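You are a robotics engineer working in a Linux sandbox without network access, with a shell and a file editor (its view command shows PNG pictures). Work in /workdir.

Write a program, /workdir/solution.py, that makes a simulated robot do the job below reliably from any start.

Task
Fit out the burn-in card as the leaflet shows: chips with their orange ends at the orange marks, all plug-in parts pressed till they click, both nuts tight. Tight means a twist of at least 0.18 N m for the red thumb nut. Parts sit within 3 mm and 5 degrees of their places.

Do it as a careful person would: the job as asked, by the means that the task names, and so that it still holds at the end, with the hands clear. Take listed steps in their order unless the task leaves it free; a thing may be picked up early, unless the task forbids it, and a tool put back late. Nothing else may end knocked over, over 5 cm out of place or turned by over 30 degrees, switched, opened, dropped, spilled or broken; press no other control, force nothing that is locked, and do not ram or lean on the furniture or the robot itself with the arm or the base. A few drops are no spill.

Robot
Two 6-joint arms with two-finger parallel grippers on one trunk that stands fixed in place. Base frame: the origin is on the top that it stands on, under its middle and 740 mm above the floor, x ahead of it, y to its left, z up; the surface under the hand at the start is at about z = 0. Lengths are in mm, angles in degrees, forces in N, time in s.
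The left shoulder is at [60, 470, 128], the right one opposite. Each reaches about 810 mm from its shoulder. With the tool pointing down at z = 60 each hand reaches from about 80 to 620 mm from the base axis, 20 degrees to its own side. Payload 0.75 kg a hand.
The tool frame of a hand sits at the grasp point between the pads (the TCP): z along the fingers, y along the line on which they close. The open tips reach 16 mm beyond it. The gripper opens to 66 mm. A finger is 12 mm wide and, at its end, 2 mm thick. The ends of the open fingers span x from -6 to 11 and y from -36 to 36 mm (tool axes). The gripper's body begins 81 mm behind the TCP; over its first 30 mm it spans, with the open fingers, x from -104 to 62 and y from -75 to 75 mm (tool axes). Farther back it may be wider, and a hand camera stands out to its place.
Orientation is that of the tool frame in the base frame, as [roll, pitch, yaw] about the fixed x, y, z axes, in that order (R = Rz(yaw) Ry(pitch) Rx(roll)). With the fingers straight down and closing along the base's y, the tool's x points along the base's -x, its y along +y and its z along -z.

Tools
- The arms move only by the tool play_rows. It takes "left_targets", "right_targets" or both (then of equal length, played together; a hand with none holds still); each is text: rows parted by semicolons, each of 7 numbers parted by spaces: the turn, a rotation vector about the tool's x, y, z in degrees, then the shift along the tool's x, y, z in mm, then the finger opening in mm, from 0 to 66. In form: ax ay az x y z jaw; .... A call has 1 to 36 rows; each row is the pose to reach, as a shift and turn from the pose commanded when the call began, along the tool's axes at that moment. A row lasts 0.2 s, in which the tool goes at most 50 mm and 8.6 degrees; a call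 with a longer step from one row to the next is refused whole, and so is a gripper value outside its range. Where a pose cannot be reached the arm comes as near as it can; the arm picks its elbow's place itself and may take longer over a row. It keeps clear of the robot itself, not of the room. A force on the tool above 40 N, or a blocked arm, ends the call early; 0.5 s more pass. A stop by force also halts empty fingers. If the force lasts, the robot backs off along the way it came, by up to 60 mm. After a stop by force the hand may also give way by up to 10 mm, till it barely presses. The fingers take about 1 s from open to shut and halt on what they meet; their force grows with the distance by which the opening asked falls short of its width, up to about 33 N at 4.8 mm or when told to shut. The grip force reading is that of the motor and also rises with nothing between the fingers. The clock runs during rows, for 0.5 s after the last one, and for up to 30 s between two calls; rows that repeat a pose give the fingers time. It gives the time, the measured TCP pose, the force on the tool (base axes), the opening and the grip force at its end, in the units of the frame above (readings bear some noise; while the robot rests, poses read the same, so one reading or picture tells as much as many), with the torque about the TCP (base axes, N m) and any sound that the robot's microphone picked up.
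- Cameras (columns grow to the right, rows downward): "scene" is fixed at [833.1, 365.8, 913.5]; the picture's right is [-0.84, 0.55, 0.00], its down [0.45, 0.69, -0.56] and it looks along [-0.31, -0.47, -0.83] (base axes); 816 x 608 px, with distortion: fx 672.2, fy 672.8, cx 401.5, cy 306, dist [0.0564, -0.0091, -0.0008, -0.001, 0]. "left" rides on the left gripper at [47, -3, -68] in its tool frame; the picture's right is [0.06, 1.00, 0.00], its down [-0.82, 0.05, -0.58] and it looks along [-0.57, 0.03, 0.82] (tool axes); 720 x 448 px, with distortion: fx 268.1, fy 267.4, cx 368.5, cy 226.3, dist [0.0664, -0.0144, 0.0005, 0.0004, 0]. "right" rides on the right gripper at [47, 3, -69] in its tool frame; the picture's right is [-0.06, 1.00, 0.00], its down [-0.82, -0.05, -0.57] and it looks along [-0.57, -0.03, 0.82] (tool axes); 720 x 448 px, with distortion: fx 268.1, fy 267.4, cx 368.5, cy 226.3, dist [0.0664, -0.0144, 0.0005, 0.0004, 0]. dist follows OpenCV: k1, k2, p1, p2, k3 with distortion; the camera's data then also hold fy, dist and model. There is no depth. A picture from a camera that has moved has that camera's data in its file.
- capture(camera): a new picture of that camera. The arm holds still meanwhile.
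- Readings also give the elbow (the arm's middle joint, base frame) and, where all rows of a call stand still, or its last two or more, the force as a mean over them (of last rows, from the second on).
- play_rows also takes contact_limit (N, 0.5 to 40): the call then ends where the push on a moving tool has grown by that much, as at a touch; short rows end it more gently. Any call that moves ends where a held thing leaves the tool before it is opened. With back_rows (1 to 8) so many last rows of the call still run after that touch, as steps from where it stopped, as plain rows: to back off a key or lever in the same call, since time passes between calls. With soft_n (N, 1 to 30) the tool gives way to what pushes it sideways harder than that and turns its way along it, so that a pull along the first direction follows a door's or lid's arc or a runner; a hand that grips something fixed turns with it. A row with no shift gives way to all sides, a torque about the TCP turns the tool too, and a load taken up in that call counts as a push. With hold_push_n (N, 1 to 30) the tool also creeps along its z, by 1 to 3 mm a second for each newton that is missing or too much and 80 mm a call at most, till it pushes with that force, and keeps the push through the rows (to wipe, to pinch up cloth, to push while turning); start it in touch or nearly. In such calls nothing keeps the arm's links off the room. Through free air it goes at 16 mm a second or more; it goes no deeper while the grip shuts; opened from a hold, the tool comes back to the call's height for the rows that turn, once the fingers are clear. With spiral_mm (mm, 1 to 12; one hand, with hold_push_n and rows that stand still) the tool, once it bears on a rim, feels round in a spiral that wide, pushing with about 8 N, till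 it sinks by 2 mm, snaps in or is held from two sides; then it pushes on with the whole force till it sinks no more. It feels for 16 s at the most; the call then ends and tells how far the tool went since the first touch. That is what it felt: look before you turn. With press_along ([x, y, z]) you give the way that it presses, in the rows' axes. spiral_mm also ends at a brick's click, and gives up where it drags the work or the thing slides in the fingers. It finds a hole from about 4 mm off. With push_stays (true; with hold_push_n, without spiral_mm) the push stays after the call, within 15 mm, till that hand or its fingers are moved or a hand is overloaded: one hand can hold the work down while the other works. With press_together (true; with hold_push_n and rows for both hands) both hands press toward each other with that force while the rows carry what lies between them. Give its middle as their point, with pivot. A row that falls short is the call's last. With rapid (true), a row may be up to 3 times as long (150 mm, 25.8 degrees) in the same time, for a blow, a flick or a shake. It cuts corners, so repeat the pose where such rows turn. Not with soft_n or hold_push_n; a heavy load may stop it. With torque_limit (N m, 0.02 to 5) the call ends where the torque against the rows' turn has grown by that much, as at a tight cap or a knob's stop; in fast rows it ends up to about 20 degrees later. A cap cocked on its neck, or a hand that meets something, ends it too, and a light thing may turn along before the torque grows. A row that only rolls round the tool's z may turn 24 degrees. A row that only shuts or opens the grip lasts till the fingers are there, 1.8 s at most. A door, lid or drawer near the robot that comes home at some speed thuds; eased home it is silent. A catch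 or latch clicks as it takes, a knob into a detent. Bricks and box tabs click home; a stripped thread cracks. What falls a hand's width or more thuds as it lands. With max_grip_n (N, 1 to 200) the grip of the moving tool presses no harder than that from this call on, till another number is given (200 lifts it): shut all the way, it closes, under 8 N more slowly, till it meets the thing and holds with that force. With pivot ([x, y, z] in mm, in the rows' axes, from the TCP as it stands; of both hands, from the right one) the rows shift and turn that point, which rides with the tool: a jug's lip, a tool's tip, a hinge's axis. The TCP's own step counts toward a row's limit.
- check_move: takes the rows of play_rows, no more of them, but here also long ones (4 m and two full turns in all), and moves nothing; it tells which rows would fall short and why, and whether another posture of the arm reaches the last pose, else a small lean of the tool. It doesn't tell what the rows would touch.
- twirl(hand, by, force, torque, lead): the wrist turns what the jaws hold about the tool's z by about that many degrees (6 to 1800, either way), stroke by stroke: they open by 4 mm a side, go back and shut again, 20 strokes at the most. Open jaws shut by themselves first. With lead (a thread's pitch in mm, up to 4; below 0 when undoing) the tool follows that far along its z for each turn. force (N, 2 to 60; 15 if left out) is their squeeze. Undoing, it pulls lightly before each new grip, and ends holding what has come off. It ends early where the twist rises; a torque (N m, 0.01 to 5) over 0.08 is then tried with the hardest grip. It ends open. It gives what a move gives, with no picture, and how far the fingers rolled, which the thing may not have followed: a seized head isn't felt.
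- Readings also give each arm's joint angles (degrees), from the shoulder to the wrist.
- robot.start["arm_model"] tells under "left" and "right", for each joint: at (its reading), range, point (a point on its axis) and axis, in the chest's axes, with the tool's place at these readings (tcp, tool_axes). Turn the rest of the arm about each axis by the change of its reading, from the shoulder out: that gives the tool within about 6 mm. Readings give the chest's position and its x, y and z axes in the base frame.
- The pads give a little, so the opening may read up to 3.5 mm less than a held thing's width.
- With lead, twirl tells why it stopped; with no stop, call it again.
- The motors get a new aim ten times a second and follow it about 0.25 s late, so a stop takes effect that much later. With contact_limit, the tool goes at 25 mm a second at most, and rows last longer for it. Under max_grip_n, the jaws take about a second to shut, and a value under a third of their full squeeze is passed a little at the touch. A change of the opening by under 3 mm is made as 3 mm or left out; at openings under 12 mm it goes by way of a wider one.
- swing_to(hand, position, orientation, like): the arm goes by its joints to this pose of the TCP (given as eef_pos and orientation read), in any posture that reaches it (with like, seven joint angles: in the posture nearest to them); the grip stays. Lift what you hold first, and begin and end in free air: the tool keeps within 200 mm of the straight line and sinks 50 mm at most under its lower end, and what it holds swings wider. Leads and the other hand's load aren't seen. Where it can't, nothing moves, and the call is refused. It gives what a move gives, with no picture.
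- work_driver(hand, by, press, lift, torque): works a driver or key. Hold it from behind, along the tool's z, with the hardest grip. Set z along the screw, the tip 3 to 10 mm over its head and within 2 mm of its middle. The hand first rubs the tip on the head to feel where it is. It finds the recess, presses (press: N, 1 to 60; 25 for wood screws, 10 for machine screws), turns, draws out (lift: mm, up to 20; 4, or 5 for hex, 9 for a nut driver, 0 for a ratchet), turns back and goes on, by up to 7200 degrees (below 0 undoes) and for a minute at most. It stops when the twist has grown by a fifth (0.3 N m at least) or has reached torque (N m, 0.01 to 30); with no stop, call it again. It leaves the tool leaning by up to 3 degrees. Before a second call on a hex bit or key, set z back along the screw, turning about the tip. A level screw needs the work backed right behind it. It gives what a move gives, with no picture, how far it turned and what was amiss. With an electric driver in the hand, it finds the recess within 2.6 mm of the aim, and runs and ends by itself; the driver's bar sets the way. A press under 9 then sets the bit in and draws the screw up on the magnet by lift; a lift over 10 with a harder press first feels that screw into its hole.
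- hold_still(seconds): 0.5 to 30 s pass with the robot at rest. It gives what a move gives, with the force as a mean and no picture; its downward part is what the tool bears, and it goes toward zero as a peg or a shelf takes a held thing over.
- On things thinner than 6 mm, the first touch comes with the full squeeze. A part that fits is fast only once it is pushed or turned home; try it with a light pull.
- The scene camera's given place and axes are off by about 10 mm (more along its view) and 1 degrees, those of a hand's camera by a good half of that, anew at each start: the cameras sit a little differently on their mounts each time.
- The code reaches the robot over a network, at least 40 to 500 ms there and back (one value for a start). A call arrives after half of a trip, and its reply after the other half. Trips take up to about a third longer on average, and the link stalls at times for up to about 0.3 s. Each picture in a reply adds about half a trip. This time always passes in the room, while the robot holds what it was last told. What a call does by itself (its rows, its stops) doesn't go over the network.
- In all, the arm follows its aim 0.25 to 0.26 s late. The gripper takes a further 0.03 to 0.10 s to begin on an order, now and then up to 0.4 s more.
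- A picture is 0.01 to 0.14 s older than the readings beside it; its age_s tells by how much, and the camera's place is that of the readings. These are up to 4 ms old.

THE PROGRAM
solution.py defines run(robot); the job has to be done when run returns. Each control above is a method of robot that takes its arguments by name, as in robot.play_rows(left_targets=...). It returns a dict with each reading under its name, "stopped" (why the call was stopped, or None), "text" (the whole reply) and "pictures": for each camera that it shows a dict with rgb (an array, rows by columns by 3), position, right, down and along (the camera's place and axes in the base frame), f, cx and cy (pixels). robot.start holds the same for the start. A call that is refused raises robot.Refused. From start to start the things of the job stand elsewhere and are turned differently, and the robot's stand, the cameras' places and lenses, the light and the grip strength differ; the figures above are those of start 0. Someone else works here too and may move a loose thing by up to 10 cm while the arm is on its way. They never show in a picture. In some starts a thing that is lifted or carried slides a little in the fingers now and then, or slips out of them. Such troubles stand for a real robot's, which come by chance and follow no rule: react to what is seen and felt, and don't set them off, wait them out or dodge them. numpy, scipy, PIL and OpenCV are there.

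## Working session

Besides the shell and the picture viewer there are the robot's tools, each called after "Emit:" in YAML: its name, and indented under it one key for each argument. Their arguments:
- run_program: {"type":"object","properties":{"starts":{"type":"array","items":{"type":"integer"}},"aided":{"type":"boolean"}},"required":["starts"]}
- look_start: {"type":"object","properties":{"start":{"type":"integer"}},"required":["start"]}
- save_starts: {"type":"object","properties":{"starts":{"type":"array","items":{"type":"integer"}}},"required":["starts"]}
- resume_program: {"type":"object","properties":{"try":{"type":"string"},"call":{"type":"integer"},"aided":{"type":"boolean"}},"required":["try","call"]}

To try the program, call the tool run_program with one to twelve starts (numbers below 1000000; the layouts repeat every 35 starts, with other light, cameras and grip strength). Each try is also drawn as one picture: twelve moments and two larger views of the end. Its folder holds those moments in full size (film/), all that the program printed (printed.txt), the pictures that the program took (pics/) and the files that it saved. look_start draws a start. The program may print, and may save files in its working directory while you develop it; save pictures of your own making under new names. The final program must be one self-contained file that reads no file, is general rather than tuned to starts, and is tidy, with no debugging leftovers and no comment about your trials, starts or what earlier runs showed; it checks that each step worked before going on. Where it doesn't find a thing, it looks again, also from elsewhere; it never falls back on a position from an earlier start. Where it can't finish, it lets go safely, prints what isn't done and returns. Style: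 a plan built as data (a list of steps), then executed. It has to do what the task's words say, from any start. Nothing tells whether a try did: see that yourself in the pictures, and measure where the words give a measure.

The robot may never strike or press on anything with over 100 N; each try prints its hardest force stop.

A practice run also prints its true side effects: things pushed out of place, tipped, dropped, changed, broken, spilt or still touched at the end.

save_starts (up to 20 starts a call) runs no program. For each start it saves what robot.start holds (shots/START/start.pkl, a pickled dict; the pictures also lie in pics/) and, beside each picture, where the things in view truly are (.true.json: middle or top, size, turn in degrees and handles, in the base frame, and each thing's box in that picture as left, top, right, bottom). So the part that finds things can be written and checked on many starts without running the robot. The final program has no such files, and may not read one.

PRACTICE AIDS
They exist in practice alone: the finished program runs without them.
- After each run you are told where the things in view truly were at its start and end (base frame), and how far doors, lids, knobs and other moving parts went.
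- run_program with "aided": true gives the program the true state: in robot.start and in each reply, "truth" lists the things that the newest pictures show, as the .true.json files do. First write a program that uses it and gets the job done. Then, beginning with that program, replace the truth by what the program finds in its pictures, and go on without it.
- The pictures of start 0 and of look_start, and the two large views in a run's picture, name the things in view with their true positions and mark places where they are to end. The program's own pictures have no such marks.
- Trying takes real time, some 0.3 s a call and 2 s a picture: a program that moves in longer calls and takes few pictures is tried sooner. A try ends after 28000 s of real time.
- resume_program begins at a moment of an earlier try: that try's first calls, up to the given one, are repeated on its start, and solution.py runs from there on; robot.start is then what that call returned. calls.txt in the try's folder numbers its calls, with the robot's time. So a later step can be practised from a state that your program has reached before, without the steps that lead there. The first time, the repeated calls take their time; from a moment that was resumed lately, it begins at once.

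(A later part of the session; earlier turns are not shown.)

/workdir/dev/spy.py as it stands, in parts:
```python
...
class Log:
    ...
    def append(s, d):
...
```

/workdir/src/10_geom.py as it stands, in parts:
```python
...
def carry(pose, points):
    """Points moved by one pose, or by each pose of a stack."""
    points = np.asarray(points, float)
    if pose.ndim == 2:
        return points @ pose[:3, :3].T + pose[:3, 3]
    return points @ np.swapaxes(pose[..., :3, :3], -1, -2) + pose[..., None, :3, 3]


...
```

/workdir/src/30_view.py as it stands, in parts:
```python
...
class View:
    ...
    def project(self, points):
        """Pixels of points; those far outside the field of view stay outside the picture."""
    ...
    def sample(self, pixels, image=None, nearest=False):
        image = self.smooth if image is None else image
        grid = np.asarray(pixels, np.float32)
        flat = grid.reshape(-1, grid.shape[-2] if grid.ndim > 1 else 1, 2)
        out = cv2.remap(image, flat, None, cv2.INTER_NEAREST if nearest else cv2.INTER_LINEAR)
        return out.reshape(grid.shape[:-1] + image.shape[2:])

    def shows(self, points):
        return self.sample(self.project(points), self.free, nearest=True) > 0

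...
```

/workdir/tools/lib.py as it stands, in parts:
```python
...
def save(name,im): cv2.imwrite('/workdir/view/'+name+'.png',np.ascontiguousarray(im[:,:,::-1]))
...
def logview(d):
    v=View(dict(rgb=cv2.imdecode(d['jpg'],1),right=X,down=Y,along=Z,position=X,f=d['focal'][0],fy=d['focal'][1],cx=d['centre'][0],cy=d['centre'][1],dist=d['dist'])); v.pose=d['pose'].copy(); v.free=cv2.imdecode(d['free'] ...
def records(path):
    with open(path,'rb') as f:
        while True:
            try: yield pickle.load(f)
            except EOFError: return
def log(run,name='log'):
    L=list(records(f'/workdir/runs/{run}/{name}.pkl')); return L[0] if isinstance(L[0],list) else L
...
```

```bash
cd /workdir/tools; cat tr.sh; W=170 ./tr.sh 032_start136 0 700 "card \[|stance|line |hold |touch|press|what=pick" | head -150
```

```text
#!/bin/bash
# tr.sh RUN a b [pattern to drop]
awk -v a=$2 -v b=$3 '$1>=a && $1<=b' /workdir/runs/$1/trace.txt | grep -v "TEXT${4:+\|$4}" | sed 's/ [0-9]*s  */ /; s/note what=//; s/  */ /g; s/\[ /[/g' | cut -c1-${W:-130}
0 key 19 [0.0]
0 == find the card
5 == calibrate left arm
26 == calibrate right arm
48 == find the parts
67 found kind=heat sink at=[570. -517.4 21.6] score=95.3 kept=True
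67 found kind=white load module at=[381.3 -409.7 17.3] score=97.9 kept=True
67 found kind=heat sink at=[510.9 -380.5 21.5] score=89.4 kept=True
71 refit clamp n2 m1.16 tilt0 [377.1 136.4 20. ] moved 1
71 found kind=clamp bar at=[377.1 136.4 20. ] score=86.1 kept=True
71 found kind=chip at=[597.7 -444.8 13.7] score=92.0 kept=True
71 found kind=blue load module at=[421.2 -471.6 17.1] score=88.2 kept=True
71 found kind=heat sink at=[456.5 -410.7 22. ] score=76.6 kept=True
71 found kind=chip at=[595.8 -381.3 13.5] score=83.4 kept=True
78 refit relay n2 m0.18 tilt2 [540.7 -256.7 46.9] moved 21
78 found kind=relay at=[558.8 -246.1 47. ] score=31.6 kept=False
88 found kind=yellow load module at=[302.4 -423.2 8.9] score=93.6 kept=True
92 refit chip n2 m0.36 tilt2 [420.3 -148.3 33.1] moved 21
94 refit chip n3 m0.32 tilt5 [420.4 -148.2 32.9] moved 21
94 found kind=chip at=[424.6 -164.4 46.1] score=30.1 kept=False
118 refit chip n2 m0.90 tilt3 [632. -521.9 14.4] moved 21
118 found kind=chip at=[632. -521.9 14.4] score=51.2 kept=True
122 refit relay n2 m0.00 tilt0
122 found kind=relay at=[603.6 -408.7 31.1] score=32.6 kept=False
138 refit shorti n2 m0.07 tilt6 [654.6 -463.2 19.4] moved 15
138 found kind=shorting plug at=[643.6 -470.7 25.8] score=46.8 kept=False
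142 refit shorti n2 m-0.02 tilt7 [649.5 -441.7 21.1] moved 6
142 found kind=shorting plug at=[644.4 -440. 23.5] score=36.7 kept=False
152 refit shorti n2 m0.00 tilt0
152 found kind=shorting plug at=[439.1 -8.7 27.8] score=35.0 kept=False
162 refit heat s n2 m0.00 tilt0
162 found kind=heat sink at=[390.2 -334.8 31.5] score=34.0 kept=False
166 refit relay n2 m0.00 tilt0
166 found kind=relay at=[387.6 -337.1 24.1] score=31.1 kept=False
182 refit shorti n2 m0.06 tilt2 [653. -445.1 20.5] moved 7
182 found kind=shorting plug at=[646.7 -445.7 18.1] score=35.8 kept=False
202 == chip at U1
206 refit chip n2 m0.87 tilt1 [595.9 -380.4 14.2] moved 1
206 label kind=chip sharpness=[1.9 -1.7 -1.7 1.9] contrast=[10. 1. 0. 0.]
206 move chip [596. -380.4 14.3] z [-0. -0. 1.] right w34 [0. 0. 2.] 0>0 c0.7 final
216 pick error=[1.9 -0.3 0.3 0.3 -1. 0.1] depth=6.6
220 hold [-0.8 -0. 0.5 -0.7 -1.5 -0.1] [-0.8 -0. 0.5 -0.6 -1.6 -0.1] [(55, 68), (55, 68)]
220 card [-0. 0.6 -0.1 0.1 0.1 -0. ] 127 140
223 hold [-0.8 -0.1 0.4 -0.6 -1.7 -0.1] [-1. -0.1 0.4 -0.5 1.8 0.1] [(62, 68), (63, 70)]
223 card [-0.1 0.7 -0.1 0.1 0.1 0. ] 114 133
223 line hop=(0, 0) error=[0.9 0.6 4.1 0.6 -0.7 -0. ]
227 touch below=3.6 error=[0. -0.1 -3.6 0.2 -0.2 0. ]
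229 hold [-1.1 -0.1 0.7 -0.4 -2.9 0.1] [-1.2 -0.1 0.8 -0.4 -3.4 0.1] [(62, 68), (48, 58)]
229 touch below=4.4 corner=4.3 error=[-0.1 -0.2 -4.4 0.2 -0.2 0. ] clicked=False
230 press force=14 strayed=[0.4 0.1 -0.8] read=[5.8 4.3 21.1] clicked=True
230 pressed left=-0.1 clicked=True
233 == chip at U2
237 refit chip n2 m0.85 tilt1 [598. -444.5 14. ] moved 0
237 label kind=chip sharpness=[1.9 -1.8 -1.8 1.9] contrast=[10. 0. 0. 0.]
237 move chip [598. -444.5 14.3] z [-0. 0. 1.] right w34 [0. 0. 2.] 0>0 c0.7 final
251 pick error=[-2. 0.2 0.7 0.4 0.1 -0.1] depth=6.7
255 hold [-0.3 -0.1 0.6 -0.3 -1.4 -0.2] [-0.2 -0.1 0.5 -0.3 -1.5 -0.2] [(57, 68), (57, 68)]
255 card [-0.1 0.7 0.3 0.1 0.1 -0. ] 99 113
259 hold [-0.2 -0.1 0.5 -0.4 -1.4 -0.3] [-0.2 -0.1 0.5 -0.3 -1.4 -0.2] [(57, 68), (57, 68)]
259 card [-0.1 0.5 -0.3 0.1 0.2 -0. ] 88 108
264 line hop=(0, 0) error=[-0.8 -0.5 1.7 -0.1 -0.1 0. ]
267 touch below=3.5 error=[0.4 0.4 -3.5 -0.1 -0. -0. ]
269 hold [-0.4 -0.1 0.7 -0.4 -1.9 -0.3] [-0.7 -0.1 1. -0.2 1.8 0. ] [(57, 67), (55, 68)]
269 touch below=3.9 corner=4.0 error=[0.7 0.4 -3.9 -0.1 -0.1 0.1] clicked=False
270 press force=14 strayed=[-0.2 0. -0.3] read=[5.3 3.8 24.8] clicked=False
271 press force=18 strayed=[-0.4 -0.6 -1.2] read=[3.2 2. 23.6] clicked=True
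271 pressed left=-0.1 clicked=True
274 == chip at U3
278 refit chip n2 m0.86 tilt2 [632.4 -521.7 13.7] moved 1
278 label kind=chip sharpness=[1.9 -1.8 -1.8 1.9] contrast=[10. 8. 0. 0.]
278 move chip [632.4 -521.8 14.3] z [-0. 0. 1.] right w25 [0. 0. 2.] 0>0 c0.8 final
296 pick error=[1.6 -1.5 3.3 0. -0.3 -0.2] depth=6.6
300 hold [0.3 0.2 0.3 0.1 -0.1 -0.2] [0.3 0.2 0.3 0.1 -0.9 -0.3] [(44, 56), (43, 56)]
300 card [0. 0.6 0.3 0.1 0. -0.1] 105 128
303 hold [0.3 0.1 0.2 0.2 -0.7 -0.3] [0.3 0.1 0.2 0.2 -0.9 -0.3] [(46, 56), (46, 56)]
303 card [0. 0.6 -0. 0. -0.1 -0.1] 85 112
311 line hop=(0, 0) error=[0.9 0.2 2.3 0.2 -0.1 0.2]
314 touch below=3.0 error=[-0.5 -0.2 -3. -0.1 0.7 0.1]
316 hold [-0.2 0.2 -0.6 0.1 -2.7 -0.3] [-0.1 0.2 -0.7 0. -3.9 -0.4] [(41, 56), (44, 56)]
316 touch below=3.4 corner=2.2 error=[-0.5 -0.1 -3.4 0. 0.7 0.1] clicked=False
317 press force=14 strayed=[0.4 -0.1 -0.3] read=[6.1 5.1 21.5] clicked=False
318 press force=18 strayed=[0.3 -0.2 -0.7] read=[-0.9 -1.4 21.4] clicked=False
319 press force=21 strayed=[-0. 0.4 -1.8] read=[2.6 2.7 25.9] clicked=True
319 pressed left=1.1 clicked=True
322 == chip at U4
322 MISHAP the chip is not to be found
322 == recover
337 refit chip n2 m0.90 tilt1 [601.8 -572.5 13.5] moved 7
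337 found kind=chip at=[601.8 -572.5 13.5] score=58.3 kept=True
379 refit heat s n2 m0.00 tilt0
379 found kind=heat sink at=[452.6 -301.8 53.5] score=35.5 kept=False
383 refit shorti n2 m0.00 tilt0
383 found kind=shorting plug at=[382.9 -336.4 19.2] score=34.0 kept=False
415 == chip at U4
419 refit chip n2 m0.86 tilt2 [602.5 -572.3 13.4] moved 1
419 label kind=chip sharpness=[2. -1.8 -1.8 2. ] contrast=[10. 5. 0. 0.]
419 move chip [602.5 -572.3 14.3] z [-0. -0. 1.] right w34 [0. 0. 2.] 0>0 c0.8 final
431 pick error=[-0.8 0.2 -0.8 0.3 0.1 0.1] depth=6.7
435 hold [-0. -0.1 0.7 -0.2 2.1 -0.2] [0. -0.1 0.7 -0.2 2.3 -0.2] [(59, 69), (59, 69)]
435 card [-0.1 0.8 -0.3 0.1 0.1 0. ] 45 58
443 hold [-0. -0.1 0.7 -0.2 2.3 -0.2] [-0. -0.1 0.7 -0.2 2.5 -0. ] [(61, 69), (62, 70)]
443 card [0.1 0.6 0. -0. 0.1 0. ] 37 50
450 line hop=(0, 0) error=[0.4 0.3 2.3 0.1 0. 0.1]
454 touch below=1.3 error=[1. 1.8 -1.3 0.2 0.1 -0.1]
456 hold [-0.1 -0.1 0.7 -0.3 2.2 -0.1] [0.2 -0.1 0.6 -0.3 -1.6 -0.1] [(59, 69), (57, 68)]
456 touch below=1.5 corner=1.3 error=[0.9 1.9 -1.5 0.4 0. 0. ] clicked=False
457 press force=14 strayed=[-0.2 -0.1 -0.3] read=[4.7 4.9 24.6] clicked=False
458 press force=18 strayed=[-0.6 -0.3 -0.5] read=[1.9 2.3 27.8] clicked=False
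459 press force=21 strayed=[-1.2 -1.4 -5.7] read=[0.9 0.8 24.8] clicked=True
459 pressed left=-2.0 clicked=True
462 == heat sink at the top of U1
466 refit heat s n2 m0.80 tilt1 [510.3 -380.3 22.6] moved 1
466 label kind=heat sink sharpness=[2. -1.7] contrast=[29. 27.]
466 move heat sink [510.3 -380.3 22.2] z [0. 0. 1.] right w44 [0. 3. 6.] 0>0 c0.5 final
477 pick error=[1.5 0.6 0.6 0.9 -1.1 -0.8] depth=8.3
481 hold [-0.4 -0. 0.3 0.3 0.3 -0.3] [-0.4 -0.1 0.3 0.6 0.3 -0.2] [(59, 59), (58, 59)]
481 card [0.1 0.6 -0.2 0.1 0.2 -0. ] 134 144
489 hold [-0.4 -0. 0.4 0.4 0.4 -0.3] [-0.4 -0. 0.3 0.4 0.4 -0.3] [(58, 59), (56, 59)]
489 card [0.1 0.6 0.2 0.2 0.2 -0. ] 138 147
497 line hop=(0, 0) error=[-0.3 -0.1 2.7 0.2 0.1 -0.2]
500 touch below=5.9 error=[-1. -0.6 -5.9 -0.4 0.8 0.1]
501 hold [-0.1 0.2 0.2 -0.3 1.1 -0.6] [-0.1 0.2 0.1 -0.3 1.1 -0.6] [(55, 60), (55, 60)]
501 touch below=5.9 corner=4.7 error=[-1. -0.6 -5.9 -0.4 0.8 0.1] clicked=False
504 laid left=0.3 error=[-0.9 -0.7 -0.7 -1.2 1.8 0.4]
508 card [-0.1 0.6 0. 0.1 0.2 0. ] 182 183
508 off error=[-0.2 -0.4 -0.3 0. -0.1 -0.1]
508 == heat sink at the top of U2
512 refit heat s n2 m0.97 tilt1 [456.4 -410.8 22.3] moved 0
512 label kind=heat sink sharpness=[2. -1.7] contrast=[25. 19.]
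512 move heat sink [456.4 -410.9 22.2] z [0. 0. 1.] right w44 [0. 0. 0.] 0>0 c0.1 final
525 pick error=[-0.3 0.4 -0.4 0.2 -0.8 -0.1] depth=14.2
529 hold [-0.5 0.1 0.4 -0.1 -0.4 -0.3] [-0.5 0.1 0.4 -0. -0.4 -0.3] [(57, 61), (57, 61)]
529 card [-0. 0.3 0.2 0.1 0.2 0. ] 94 100
534 hold [-0.4 0.1 0.3 -0.2 -0.2 -0.3] [-0.4 0.1 0.3 -0.3 -0.2 -0.3] [(59, 61), (59, 61)]
534 card [-0.1 0.4 0.3 0.1 0.2 -0. ] 85 94
536 line hop=(0, 0) error=[-0.3 0. 0.1 -0.1 -0.3 0.3]
539 touch below=5.8 error=[-0.5 -0.8 -5.8 -0.5 0.2 0.2]
540 hold [-0.3 0.2 0.4 -0.6 0.4 -0.4] [-0.3 0.2 0.4 -0.6 0.4 -0.4] [(49, 62), (51, 62)]
540 touch below=5.8 corner=5.3 error=[-0.5 -0.8 -5.8 -0.5 0.2 0.2] clicked=False
543 laid left=-0.2 error=[-0.5 -0.7 -0.9 -1.2 0.7 0.3]
547 card [-0.2 0.1 0. 0.1 0.3 0. ] 135 141
547 off error=[-0.7 -0.4 -0.4 0.1 0. 0. ]
547 == heat sink at the top of U3
551 refit heat s n2 m0.99 tilt1 [570.2 -517.5 22. ] moved 0
551 label kind=heat sink sharpness=[2.1 -1.7] contrast=[31. 20.]
551 move heat sink [570.2 -517.5 22.2] z [0. -0. 1.] right w44 [-0. 0. 0.] 0>0 c0.1 final
561 pick error=[0.9 -0.6 -0.9 0.1 -0.8 0.3] depth=14.2
565 hold [0. 0.1 0.3 -0.4 -0.3 -0.1] [0. 0.1 0.3 -0.3 -0.3 -0. ] [(53, 59), (53, 59)]
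565 card [-0.1 0.5 0.1 -0.1 0.1 -0. ] 65 71
```

View /workdir/runs/032_start136/film.png

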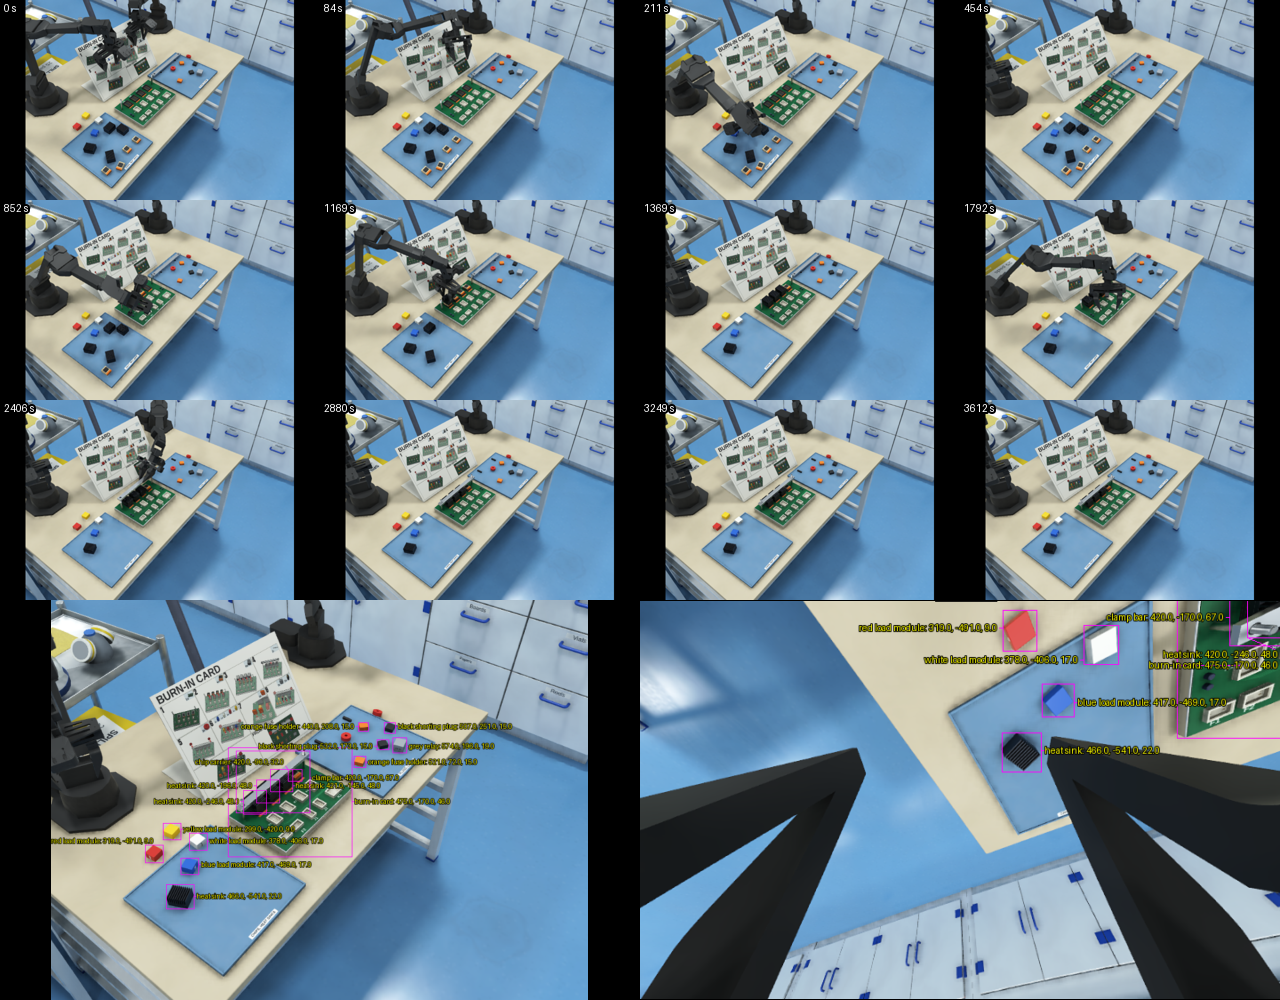

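```bash
cd /workdir/tools; cat ../src/65_room.py; cat > a_.py <<'EOF'
from lib import *
L=log('032_start136'); room=[d for d in L if d['tag']=='room'][0]; sc=[d for d in L if d['tag']=='scene'][0]
v=logview(sc); v.pose=room['scene']; print(room['table'].reshape(-1,2)); print(room['trays'])
im=v.rgb.copy(); P=room['table'].reshape(-1,2); P=np.c_[P,np.zeros(len(P))]
cv2.polylines(im,[v.project(P).astype(np.int32)],True,(255,0,0),2); save('a',im)
EOF
python a_.py
```

```text
# ---------------------------------------------------------------- finding the card, the trays and the leaflet

LEAFLET_SIZE = (420., 298.)
LEAFLET_LEAN = shift(0, 0, 5.5) @ turn(1, -30)
TRAY_SIZES = ((300., 272.), (300., 282.))
TRAY_FLOOR, TRAY_RIM = 8., 12.5
GRID_CELL = 4.
GRID = np.stack(np.meshgrid(np.arange(50, 850, GRID_CELL), np.arange(-800, 800, GRID_CELL)), -1)


def colour_lead(view, channel, rivals):
    """By what share one colour channel exceeds the stronger of its rivals."""
    return (view.smooth[..., channel] - view.smooth[..., rivals].max(-1)) / (view.smooth[..., channel] + 15)


def from_above(view, values, z):
    """A picture of values as a plan of the table."""
    return view.sample(view.project(np.dstack([GRID, np.full(GRID.shape[:2], z)])), values.astype(np.float32))


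def find_pattern(plan, patches, count, spacing):
    """The poses at which level patches (x, y, length, width, weight) best match a plan."""
    found, half = [], 70
    for yaw in range(-180, 180, 4):
        kernel = np.zeros((2 * half + 1,) * 2, np.float32)
        for x, y, length, width, weight in patches:
            corners = block(turn(2, yaw) @ shift(x, y, 0), (length, width, 0))[:, :2] / GRID_CELL + half
            cv2.fillConvexPoly(kernel, cv2.convexHull(np.round(16 * corners).astype(np.int32)), weight, shift=4)
        score = cv2.filter2D(plan, -1, kernel, borderType=cv2.BORDER_CONSTANT)
        for _ in range(count):
            _, best, _, cell = cv2.minMaxLoc(score)
            cv2.circle(score, cell, int(spacing / GRID_CELL), -1e9, -1)
            found.append((best, shift(*GRID[cell[::-1]], 0) @ turn(2, yaw)))
    chosen = []
    for _, pose in sorted(found, key=lambda item: -item[0]):
        if len(chosen) < count and all(apart(pose, other)[0] > spacing for other in chosen):
            chosen.append(pose)
    return chosen


def best_fit(views, model, starts, spread, radii, enough, **options):
    """Fits from one start after the other, till one is good enough."""
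    best = None
    for start in starts:
        fit = fit_edges(views, model, start, spread, radii, **options)
        best = fit if best is None or fit.hits > best.hits else best
        if best.share >= enough and best.hits > 40:
            break
    return best


def steps_around(length, reach=(1, 1, 1)):
    """The steps to the neighbours in a grid, shortest first."""
    return length * np.array(sorted(itertools.product(*(range(-n, n + 1) for n in reach)), key=np.linalg.norm), float)


def level(pose, z=0.):
    return shift(pose[0, 3], pose[1, 3], z) @ turn(2, heading(pose[:3, 0]))


def find_card(view, share):
    """Fits the card in a picture of the whole table. Gives None unless that share of its edges is found."""
    greenness = np.clip(colour_lead(view, 1, [0]) / .12, 0, 1) * (colour_lead(view, 2, [1]) < .03) - .2
    patches = [(0, 0, 225, 304, -.5), (0, 0, *BOARD_SIZE, 1.)] + [(*socket[:4], -.5) for socket in SOCKETS.values()]
    roughs = find_pattern(from_above(view, greenness, BOARD_Z), patches, 4, 20)
    starts = [shift(step) @ rough @ turn(2, flip) for rough in roughs for step in steps_around(12, (2, 2, 0)) for flip in (0, 180)]
    fit = best_fit([view], card_edges, starts, [20, 20, 20, 1, 1, 4], (10, 6, 4, 3, 2), .75)
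    return fit if fit.share > share and fit.hits > 80 else None


def tray_edges(size, eye):
    """A tray's outline against the table: the rim, and of a wall that is seen from outside, its foot."""
    sides = zip(*(rectangle(0, 0, z, *size, [25] * 4, (-1, 0, 1)) for z in (TRAY_RIM, 0)))
    return Edges.join([foot if (eye - middle) @ outward > 0 else top for (outward, middle, top), (_, _, foot) in sides])


def fit_tray(views, rough, radii):
    """How many edge points are found of a tray near a rough pose, with its pose and size. Each picture may be a little off."""
    options = []
    for size, yaw in itertools.product(TRAY_SIZES, (0, 90)):
        model = functools.partial(tray_edges, size)
        pose = fit_edges(views, model, rough @ turn(2, yaw), [20, 20, 2, .1, .1, 4], radii, least=8.).pose
        hits = sum(fit_edges([view], model, pose, (1, 1, 1.5, .3, .3, .2), (4, 2), least=8.).hits for view in views)
        options.append((hits, level(pose), size))
    return max(options, key=lambda option: option[0])


def find_trays(view):
    """Pose and size of each tray, from right to left."""
    blueness = np.clip(colour_lead(view, 2, [0]) / .2, 0, 1) - .5
    roughs = find_pattern(from_above(view, blueness, TRAY_RIM), [(0, 0, 350, 325, -3.), (0, 0, 300, 275, 1.)], 2, 280)
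    fits = [fit_tray([view], rough, (12, 8, 4, 3)) for rough in sorted(roughs, key=lambda pose: pose[1, 3])]
    return [(pose, size) for hits, pose, size in fits if hits > 25]


def find_table(view, card):
    """The corners of the table top: the rectangle around the bare patches that lie near the card."""
    bare = cv2.morphologyEx((from_above(view, view.likeness("table"), 0) > 50).astype(np.uint8), cv2.MORPH_OPEN, np.ones((5, 5)))
    count, patches = cv2.connectedComponents(bare)
    near = np.linalg.norm(GRID - card[:2, 3], axis=-1) < 330
    points = GRID[np.isin(patches, [k for k in range(1, count) if (patches[near] == k).any()])]
    return cv2.boxPoints(cv2.minAreaRect(points.astype(np.float32)))


def leaflet_edges(_):
    """The sheet's rim, and that of its picture from above."""
    pieces = []
    for (left, right, low, high), count, tint in (((-210, 210, 0, 298), 16, (0, 0, 0)), ((52.5, 149, 11, 79), 8, (-.33,) * 3)):
        a, b, c, d = (0, left, low), (0, right, low), (0, right, high), (0, left, high)
        pieces += [Edges.line(*side, count, tint) for side in ((a, b, -Z), (b, c, Y), (c, d, Z), (d, a, -Y))]
    return Edges.join(pieces).moved(LEAFLET_LEAN)


def find_leaflet(view):
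    """The pose of the leaflet's foot, found by the two dark green pictures on its bottom row, or None."""
    paleness = np.log(view.smooth.min(2) + 15) - np.clip(colour_lead(view, 1, [0]) / .2, 0, 1)
    paleness = cv2.GaussianBlur(paleness, (0, 0), 1.5)
    dark = [(0, y, z) for y in (62, 100, 139) for z in (18, 32)] + [(0, -138, 38), (0, -95, 25), (0, -65, 42)]
    pale = [(0, y, z) for y in (-185, -25, 25, 175) for z in (20, 65)] + [(0, -135, 14), (0, -65, 80)]
    best = []
    for yaw in range(-24, 25, 4):
        x, y = (v.ravel() for v in np.meshgrid(np.arange(100, 400, 6), np.arange(-350, 350, 6)))
        poses = shift(np.column_stack([x, y, 0 * x])) @ turn(2, yaw)
        inked, blank = (np.sort(view.sample(view.project(carry(poses @ LEAFLET_LEAN, p)), paleness)) for p in (dark, pale))
        score = blank[:, :6].mean(1) - inked[:, -6:].mean(1)
        best += [(score[k], poses[k]) for k in np.argsort(-score)[:5]]
    starts = [pose for _, pose in sorted(best, key=lambda item: -item[0])]
    fit = best_fit([view], leaflet_edges, starts, [10, 10, 5, .6, .6, 4], (8, 5, 3, 2), .7)
    return level(fit.pose) if fit.hits > 40 else None


def leaflet_solids(foot):
    width, length = LEAFLET_SIZE
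    return [block(foot @ LEAFLET_LEAN @ shift(0, 0, s), (6, width + 6, 12)) for s in np.arange(5, length + 5, 10)]


def tray_solids(pose, size, height=TRAY_RIM):
    rims = [block(pose @ shift(outward * (np.array([*size, 0]) / 2 - 2.5) + height / 2 * Z),
                  np.where(outward, 5, (*size, height))) for outward in (X, -X, Y, -Y)]
    return rims + [block(pose @ shift(0, 0, TRAY_FLOOR / 2), (*size, TRAY_FLOOR))]


def card_solids(card):
    blocks = [(0, 0, *CARD_SIZE)] + [(x, y, 8, 8, STUD_TOP) for x, y in STUDS.values()]
    blocks += [(x, y, length, width, BOARD_Z + height) for x, y, length, width, height in SOCKETS.values()]
    blocks += [(17, y, 28, 12, BOARD_Z + 10) for y in (-120, 120)]  # capacitors
    return [block(card @ shift(x, y, top / 2), (length, width, top)) for x, y, length, width, top in blocks]
[[-207.03  -93.36]
 [ 570.99 -577.13]
 [ 830.68 -159.48]
 [  52.67  324.29]]
[(array([[  -1.  ,    0.03,    0.  ,  506.49],
       [  -0.03,   -1.  ,    0.  , -472.93],
       [   0.  ,    0.  ,    1.  ,    0.  ],
       [   0.  ,    0.  ,    0.  ,    1.  ]]), (300.0, 272.0)), (array([[ -1.  ,   0.01,   0.  , 485.47],
       [ -0.01,  -1.  ,   0.  , 147.35],
       [  0.  ,   0.  ,   1.  ,   0.  ],
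       [  0.  ,   0.  ,   0.  ,   1.  ]]), (300.0, 282.0))]
```

View /workdir/view/a.png

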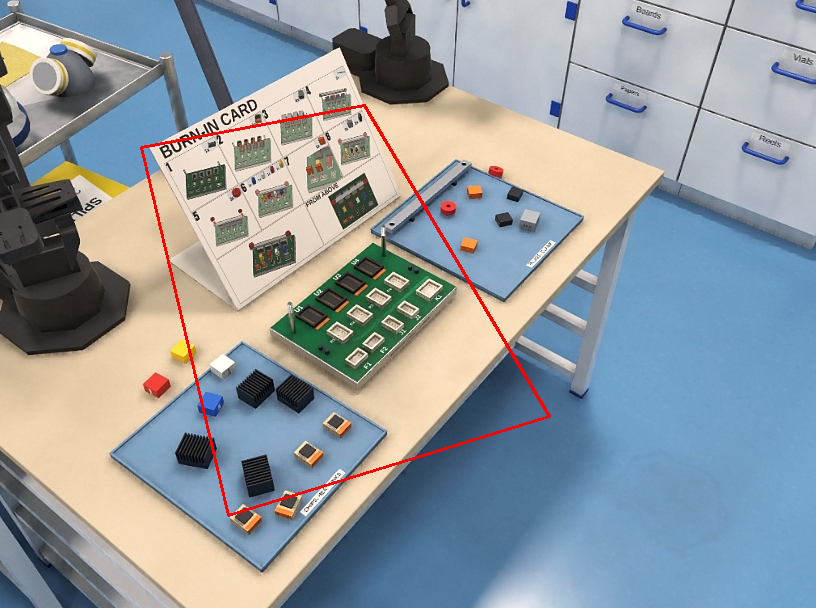

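```bash
cd /workdir/tools; cat ../src/30_view.py | sed -n 1,140p; ls ../shots | wc -l; grep -n "self.table\|bench.table\|on_table" ../src/*.py
```

```text
# ---------------------------------------------------------------- pictures and edges


def ramp(value, low, high):
    return np.clip((value - low) / (high - low), 0, 1)


def colour_maps(rgb):
    """How much each pixel looks like each colour, from 0 to 100. The beige table sets the white balance."""
    logs = np.log(rgb + 8)
    u, v = logs[..., 0] - logs[..., 1], logs[..., 2] - logs[..., 1]
    table = (np.abs(u - .02) < .08) & (np.abs(v + .13) < .08) & (rgb[..., 1] > 130)
    if table.sum() > 5000:
        u, v = u - np.median(u[table]) + .02, v - np.median(v[table]) - .13
    hue, strength, light = np.degrees(np.arctan2(v, u)), np.hypot(u, v), rgb.max(2)
    bluish = (v + .13 - u + .02) / .63  # 0 on the table, 1 on a tray
    plain = ramp(np.abs(u + v + .08), .2, .12) * ramp(bluish, .1, .2) * ramp(bluish, .8, .62)
    dark = cv2.morphologyEx(ramp(light, 90, 55) * ramp(strength, .65, .45), cv2.MORPH_CLOSE, np.ones((5, 5)))
    tan = ramp(v, -.17, -.21) * ramp(u, -.04, .01) * ramp(np.abs(hue + 62), 30, 22)
    shaded = ramp(light, 135, 105) * ramp(bluish, .35, .22) * ramp(u, -.25, -.15)
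    maps = {"red": ramp(strength, .2, .45) * ramp(np.abs(hue), 36, 24),
            "orange": ramp(strength, .35, .6) * ramp(np.abs(hue + 54), 22, 15),
            "yellow": ramp(strength, .3, .55) * ramp(np.abs(hue + 87), 19, 12),
            "blue": ramp(v, .32, .48) * ramp(v + .5 * u, .14, .24) * ramp(u, 0, -.15),
            "drab": np.maximum(dark, plain),
            "table": ramp(np.hypot(u - .02, v + .13), .11, .07) * ramp(light, 90, 120),
            "dark": ramp(light, 130, 90),
            "tan": tan,
            "chip": cv2.morphologyEx(np.maximum(tan, shaded), cv2.MORPH_CLOSE, np.ones((5, 5)))}
    return {name: (100 * value).astype(np.uint8) for name, value in maps.items()}


class View:
    """A picture with its lens and the best known pose of its camera."""

    def __init__(self, picture):
        self.rgb = np.ascontiguousarray(picture["rgb"][..., :3])
        self.smooth = cv2.GaussianBlur(self.rgb.astype(np.float32), (0, 0), .7)
        self.free = np.ones(self.rgb.shape[:2], np.uint8)
        self.pose = frame(picture["right"], picture["down"], picture["along"], picture["position"])
        self.focal = np.array([picture["f"], picture.get("fy", picture["f"])], float)
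        self.centre = np.array([picture["cx"], picture["cy"]], float)
        self.dist = np.array(picture.get("dist", np.zeros(5)), float)
        self.q = self.opening = None  # of the arm that carries the camera
        self.colours = {}

    @property
    def eye(self):
        return self.pose[:3, 3]

    def project(self, points):
        """Pixels of points; those far outside the field of view stay outside the picture."""
        local = carry(inv(self.pose), points)
        plane = local[..., :2] / np.maximum(local[..., 2:], 1e-3)
        x, y = plane[..., 0], plane[..., 1]
        k1, k2, p1, p2, k3 = self.dist
        r2 = np.minimum(x * x + y * y, 3.)
        x, y = np.clip(x, -1.7, 1.7), np.clip(y, -1.7, 1.7)
        skew = np.stack([2 * p1 * x * y + p2 * (r2 + 2 * x * x), p1 * (r2 + 2 * y * y) + 2 * p2 * x * y], -1)
        bent = plane * (1 + r2 * (k1 + r2 * (k2 + r2 * k3)))[..., None] + skew
        return np.clip(bent * self.focal + self.centre, -2e4, 2e4)

    def rays(self, pixels):
        plane = (np.asarray(pixels, float) - self.centre) / self.focal
        plane = cv2.undistortPoints(plane.reshape(-1, 1, 2), np.eye(3), self.dist).reshape(plane.shape)
        return np.concatenate([plane, np.ones(plane.shape[:-1] + (1,))], -1) @ self.pose[:3, :3].T

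    def at_height(self, pixels, z):
        rays = self.rays(pixels)
        return self.eye + rays * ((z - self.eye[2]) / np.minimum(rays[..., 2:], -1e-3))

    def sample(self, pixels, image=None, nearest=False):
        image = self.smooth if image is None else image
        grid = np.asarray(pixels, np.float32)
        flat = grid.reshape(-1, grid.shape[-2] if grid.ndim > 1 else 1, 2)
        out = cv2.remap(image, flat, None, cv2.INTER_NEAREST if nearest else cv2.INTER_LINEAR)
        return out.reshape(grid.shape[:-1] + image.shape[2:])

    def shows(self, points):
        return self.sample(self.project(points), self.free, nearest=True) > 0

    def unmasked(self, pose):
        view = copy.copy(self)
        view.pose, view.free = pose, np.ones_like(self.free)
        return view

    def without(self, solids, margin=0):
        """The same picture with the pixels of these solids left out, and so many more around them."""
        view = copy.copy(self)
        view.free = self.free.copy()
        for solid in solids:
            if (outline := self.outline(solid)) is not None:
                cv2.fillConvexPoly(view.free, outline, 0, shift=4)
                cv2.polylines(view.free, [outline], True, 0, 2 * margin + 1, shift=4)
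        return view

    def likeness(self, colour):
        if not self.colours:
            self.colours.update(colour_maps(self.smooth))
        return self.colours[colour]

    def tinted(self, colour):
        """The same picture in grey, bright where it has that colour."""
        view = copy.copy(self)
        view.smooth = cv2.cvtColor(self.likeness(colour), cv2.COLOR_GRAY2RGB).astype(np.float32)
        return view

    def outline(self, solid):
        """The outline of as much of a solid as lies before the camera, in sixteenths of a pixel; or None."""
        depths = carry(inv(self.pose), solid)[:, 2] - 10
        ahead = depths > 0
        shares = depths[ahead, None] / (depths[ahead, None] - depths[~ahead])
        cuts = solid[ahead, None] + shares[..., None] * (solid[~ahead] - solid[ahead, None])
        points = np.vstack([solid[ahead], cuts.reshape(-1, 3)])
        return cv2.convexHull(np.round(self.project(points) * 16).astype(np.int32)) if ahead.any() else None


@dataclass
class Edges:
    """Points on a model's edges. Where `tint` is set, that mix of colours falls towards `outward`."""
    points: np.ndarray
    along: np.ndarray
    outward: np.ndarray
    tint: np.ndarray

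    @staticmethod
    def line(start, end, outward, count, tint=(0, 0, 0), trim=.85):
        start, end = np.asarray(start, float), np.asarray(end, float)
        steps = .5 + trim * ((np.arange(count) + .5) / count - .5)
        rows = [np.tile(np.asarray(v, float), (count, 1)) for v in (unit(end - start), outward, tint)]
        return Edges(start + steps[:, None] * (end - start), *rows)

    @staticmethod
    def join(pieces):
        return Edges(*(np.concatenate(c) for c in zip(*((e.points, e.along, e.outward, e.tint) for e in pieces))))

    def moved(self, pose):
        spin = pose[:3, :3].T
        return Edges(carry(pose, self.points), self.along @ spin, self.outward @ spin, self.tint)
35
../src/80_bench.py:14:        self.card = self.leaflet = self.table = self.scene_pose = self.active = None
../src/80_bench.py:115:        self.leaflet, self.trays, self.table = find_leaflet(view), find_trays(view), find_table(view, self.card)
../src/80_bench.py:180:    def on_table(self, point):
../src/80_bench.py:183:        return (cv2.pointPolygonTest(self.table, tuple(point[:2]), True) > -5 and not (leaflet[0] < 0 and abs(leaflet[1]) < 210)
../src/82_looking.py:116:            if not bench.on_table(point) or any(np.linalg.norm(np.cross(old - point, ray)) < reach for old, reach in tried):
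../src/82_looking.py:160:    found = [[point for point in seeds(view, colour, bench.floor) if bench.on_table(point)]
../src/82_looking.py:170:    yield from filter(bench.on_table, bench.card[:3, 3] + steps_around(140, (1, 3, 0)))
```

```bash
cd /workdir/tools; cat > casts.py <<'EOF'
from lib import *
def uv(v,pts):
    px=v.project(pts); ok=v.shows(pts)
    if ok.sum()<12: return None
    c=v.sample(px[ok]); l=np.log(c+8); u,w=l[:,0]-l[:,1],l[:,2]-l[:,1]
    keep=(c[:,1]>110)&(w-u<0)
    if keep.sum()<10: return None
    return np.median(u[keep]),np.median(w[keep]),np.median(c[keep,1])
out={}; seen=set()
for r in sorted(glob.glob('/workdir/runs/0[23]*')):
    s=int(r.split('start')[1])
    if s in seen or not os.path.exists(r+'/log.pkl'): continue
    room=None; sc=None; views=[]
    try:
        for d in records(r+'/log.pkl'):
            if isinstance(d,list): break
            if d['tag']=='room': room=d
            if d['tag']=='scene' and sc is None: sc=d
            if d['tag']=='view': views.append(d)
            if len(views)>=40: break
    except Exception as e: continue
    if not room or not sc or room.get('scene') is None: continue
    seen.add(s)
    ring=carry(room['card'],[(x,y,0) for x in (-135,-120,120,135) for y in range(-130,131,10)])
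    v=logview(sc); v.pose=room['scene']; res={'scene':[uv(v,ring)]}
    for d in views:
        a=uv(logview(d),ring)
        if a: res.setdefault(d['side'],[]).append(a)
    out[s]=res
    print(s,*['%s %s ±%s'%(k[0],np.round(np.median(a,0)*(100,100,1)).astype(int),np.round(np.std(a,0)*(100,100,1)).astype(int)) for k,a in res.items() if a[0]])
EOF
python casts.py
```

```text
0 s [  3 -11 198] ±[0 0 0] r [  3 -12 189] ±[0 0 7]
1 s [  1 -13 202] ±[0 0 0] l [  3 -15 235] ±[ 1  0 18]
2 s [  6 -17 214] ±[0 0 0] l [  4 -17 191] ±[ 0  1 11] r [  2 -16 212] ±[ 4  1 22]
3 s [  0 -11 191] ±[0 0 0] l [  3 -15 194] ±[ 0  0 10] r [  5 -17 183] ±[ 1  1 10]
7 s [  3 -17 173] ±[0 0 0] l [  6 -20 171] ±[ 0  1 16] r [  5 -19 174] ±[ 0  1 10]
4 s [  6 -12 192] ±[0 0 0] l [  6 -14 200] ±[0 0 9] r [  4 -16 203] ±[ 0  0 10]
6 s [ 10 -16 174] ±[0 0 0] l [  2 -10 193] ±[ 2  1 10] r [  0  -9 249] ±[ 0  2 15]
8 s [ -1 -11 208] ±[0 0 0] l [  2 -14 195] ±[ 0  0 10] r [  0 -10 197] ±[ 0  0 18]
14 s [  2  -9 211] ±[0 0 0] l [  5 -11 215] ±[ 0  0 10] r [  8 -14 198] ±[ 1  0 14]
20 s [  5 -13 214] ±[0 0 0] l [  1 -13 202] ±[ 0  0 10] r [  3 -14 203] ±[ 0  1 14]
21 s [  4 -11 232] ±[0 0 0] l [  4 -13 214] ±[ 0  1 13] r [  3 -13 216] ±[ 0  1 12]
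23 s [  4 -16 216] ±[0 0 0] l [ -1 -13 206] ±[ 2  1 13] r [  6 -17 196] ±[ 3  1 11]
25 s [  2  -8 195] ±[0 0 0] l [  0  -7 217] ±[ 0  1 14] r [  5 -10 209] ±[ 1  1 20]
27 s [  3 -13 206] ±[0 0 0] l [  0 -11 197] ±[ 1  1 11] r [  3 -14 197] ±[ 0  0 10]
28 s [  2 -14 202] ±[0 0 0] l [  2 -13 208] ±[0 0 6] r [  3 -14 199] ±[0 0 9]
48 s [  5 -17 172] ±[0 0 0] l [  8 -19 186] ±[1 0 5] r [ 11 -20 177] ±[ 2  1 11]
49 s [  4 -16 202] ±[0 0 0] l [ -1 -11 200] ±[ 0  0 10] r [  4 -14 189] ±[ 1  0 14]
30 s [ -1 -15 192] ±[0 0 0] l [  4 -16 216] ±[ 1  0 20] r [  4 -16 200] ±[ 1  2 12]
31 s [ -2  -9 167] ±[0 0 0] l [ -3  -9 202] ±[ 0  0 16] r [ -2 -10 186] ±[0 0 9]
34 s [  5 -10 176] ±[0 0 0] l [  6 -14 177] ±[ 3  2 15] r [  3 -10 191] ±[0 0 6]
38 s [  4 -14 201] ±[0 0 0] l [  0 -12 194] ±[ 0  0 17] r [  0 -11 165] ±[ 1  0 12]
58 s [ -3  -8 215] ±[0 0 0] l [ -1 -10 217] ±[ 0  1 12] r [  0  -9 221] ±[ 0  1 12]
62 s [  5 -16 188] ±[0 0 0] l [  5 -15 175] ±[ 0  0 13] r [  5 -16 174] ±[ 6  2 14]
35 s [  4 -12 206] ±[0 0 0] l [  5 -14 199] ±[ 0  1 26] r [  6 -13 185] ±[0 0 9]
42 s [  0 -10 213] ±[0 0 0] l [  2  -9 211] ±[ 0  0 12] r [  4 -11 210] ±[ 0  0 11]
45 s [  8 -18 223] ±[0 0 0] l [  0 -12 233] ±[ 0  1 15] r [  0 -13 221] ±[ 2  1 24]
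47 s [  5 -13 224] ±[0 0 0] l [  7 -16 221] ±[ 0  1 13] r [  5 -12 202] ±[ 0  1 12]
54 s [ -1  -7 220] ±[0 0 0] l [  5 -12 226] ±[ 2  2 19] r [  4  -8 185] ±[ 0  1 11]
100 s [  0  -9 217] ±[0 0 0] l [  6 -12 205] ±[ 1  0 10] r [ -2  -9 201] ±[ 0  1 16]
102 s [  2  -6 208] ±[0 0 0] l [  1  -7 218] ±[ 0  1 13] r [  4  -6 212] ±[0 0 9]
110 s [  3 -16 206] ±[0 0 0] l [  4 -18 197] ±[ 0  1 10] r [  2 -15 209] ±[ 0  1 12]
73 s [  2 -17 223] ±[0 0 0] l [  6 -19 194] ±[ 1  1 21] r [  4 -18 205] ±[ 3  1 13]
74 s [  3 -16 226] ±[0 0 0] l [  5 -16 218] ±[ 0  1 11] r [  4 -14 234] ±[ 1  1 12]
76 s [  5 -14 213] ±[0 0 0] l [  4 -14 207] ±[1 0 9] r [  7 -14 220] ±[ 2  0 12]
79 s [  4 -14 203] ±[0 0 0] l [  4 -17 206] ±[ 0  0 13] r [  3 -14 194] ±[ 0  0 11]
83 s [  2 -15 192] ±[0 0 0] l [  2 -16 193] ±[ 1  1 11] r [  2 -15 207] ±[ 0  0 13]
87 s [  4 -15 202] ±[0 0 0] l [  4 -16 175] ±[ 0  1 10] r [  2 -14 227] ±[ 1  1 14]
92 s [  0 -13 254] ±[0 0 0] l [  2 -13 208] ±[0 0 8] r [  3 -13 174] ±[ 0  1 10]
93 s [  4 -13 175] ±[0 0 0] l [  2 -13 211] ±[ 0  0 11] r [  5 -14 198] ±[ 0  0 10]
96 s [  0  -8 214] ±[0 0 0] l [  2 -10 201] ±[ 0  1 14] r [  1  -9 182] ±[ 0  0 14]
107 s [ -1  -9 188] ±[0 0 0] l [  2 -10 205] ±[ 1  0 20] r [ -6  -8 189] ±[ 0  0 17]
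111 s [ -2  -7 229] ±[0 0 0] l [  3 -11 217] ±[ 0  0 12] r [  3 -10 219] ±[ 1  1 12]
113 s [  3 -10 216] ±[0 0 0] l [  1 -11 209] ±[ 1  0 14] r [  2 -10 186] ±[ 1  1 16]
120 s [  4 -14 226] ±[0 0 0] l [  4 -15 213] ±[ 1  1 11] r [  6 -16 205] ±[ 0  1 11]
121 s [  5 -16 209] ±[0 0 0] l [ -5 -10 230] ±[ 0  1 15] r [  6 -16 207] ±[ 2  1 21]
123 s [  5  -9 219] ±[0 0 0] l [ 13 -17 221] ±[ 2  1 10] r [  1  -4 217] ±[ 0  1 11]
125 s [  0  -6 228] ±[0 0 0] l [  0  -7 226] ±[ 0  1 11] r [  2  -7 191] ±[ 1  1 15]
126 s [  1  -6 231] ±[0 0 0] l [  2  -5 226] ±[ 0  1 12] r [  2  -7 205] ±[ 0  1 12]
130 s [  3 -12 192] ±[0 0 0] l [  1 -13 190] ±[ 0  0 11] r [  2 -12 181] ±[ 0  0 15]
133 s [ 10 -18 211] ±[0 0 0] l [  8 -18 208] ±[ 0  0 12] r [  7 -16 202] ±[ 1  0 10]
134 s [  1  -9 208] ±[0 0 0] l [  3  -9 225] ±[ 0  1 11] r [  3  -8 199] ±[ 0  1 10]
135 s [ -3 -13 225] ±[0 0 0] l [  5 -19 194] ±[0 0 6] r [  4 -18 210] ±[ 0  0 10]
129 s [  1 -14 197] ±[0 0 0] l [  2 -14 172] ±[ 2  0 13] r [  4 -17 174] ±[ 0  0 11]
132 s [ -2 -11 194] ±[0 0 0] l [ -1 -11 184] ±[ 0  0 10] r [  2 -13 184] ±[ 1  0 15]
136 s [ 11 -17 212] ±[0 0 0] l [  0 -11 196] ±[ 0  0 11] r [  2 -13 197] ±[ 0  0 14]
138 s [  4  -8 211] ±[0 0 0] l [  0  -9 200] ±[ 1  1 21] r [  3 -10 193] ±[ 1  1 12]
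139 s [  0  -8 219] ±[0 0 0] l [  3  -9 206] ±[0 1 8] r [  2  -9 219] ±[ 1  1 11]
141 s [  3 -10 190] ±[0 0 0] l [  0  -9 201] ±[0 0 9] r [  1  -8 220] ±[ 0  1 11]
142 s [  7 -12 221] ±[0 0 0] l [ -2  -6 225] ±[ 0  1 14] r [ -2  -6 198] ±[ 0  1 13]
150 s [  5 -18 208] ±[0 0 0] l [  3 -15 185] ±[ 1  0 16] r [  5 -17 180] ±[1 0 8]
151 s [  1  -9 236] ±[0 0 0] l [  2  -9 235] ±[ 1  1 11] r [ -1  -7 227] ±[ 0  1 16]
154 s [  9 -19 195] ±[0 0 0] l [  1 -15 179] ±[ 0  0 13] r [  5 -19 177] ±[ 1  1 15]
161 s [  1  -9 230] ±[0 0 0] l [  3 -12 236] ±[1 0 7] r [  1  -9 253] ±[2 1 5]
170 s [  0  -9 213] ±[0 0 0] l [  2 -12 207] ±[ 3  1 10] r [  3 -12 233] ±[ 0  1 10]
```

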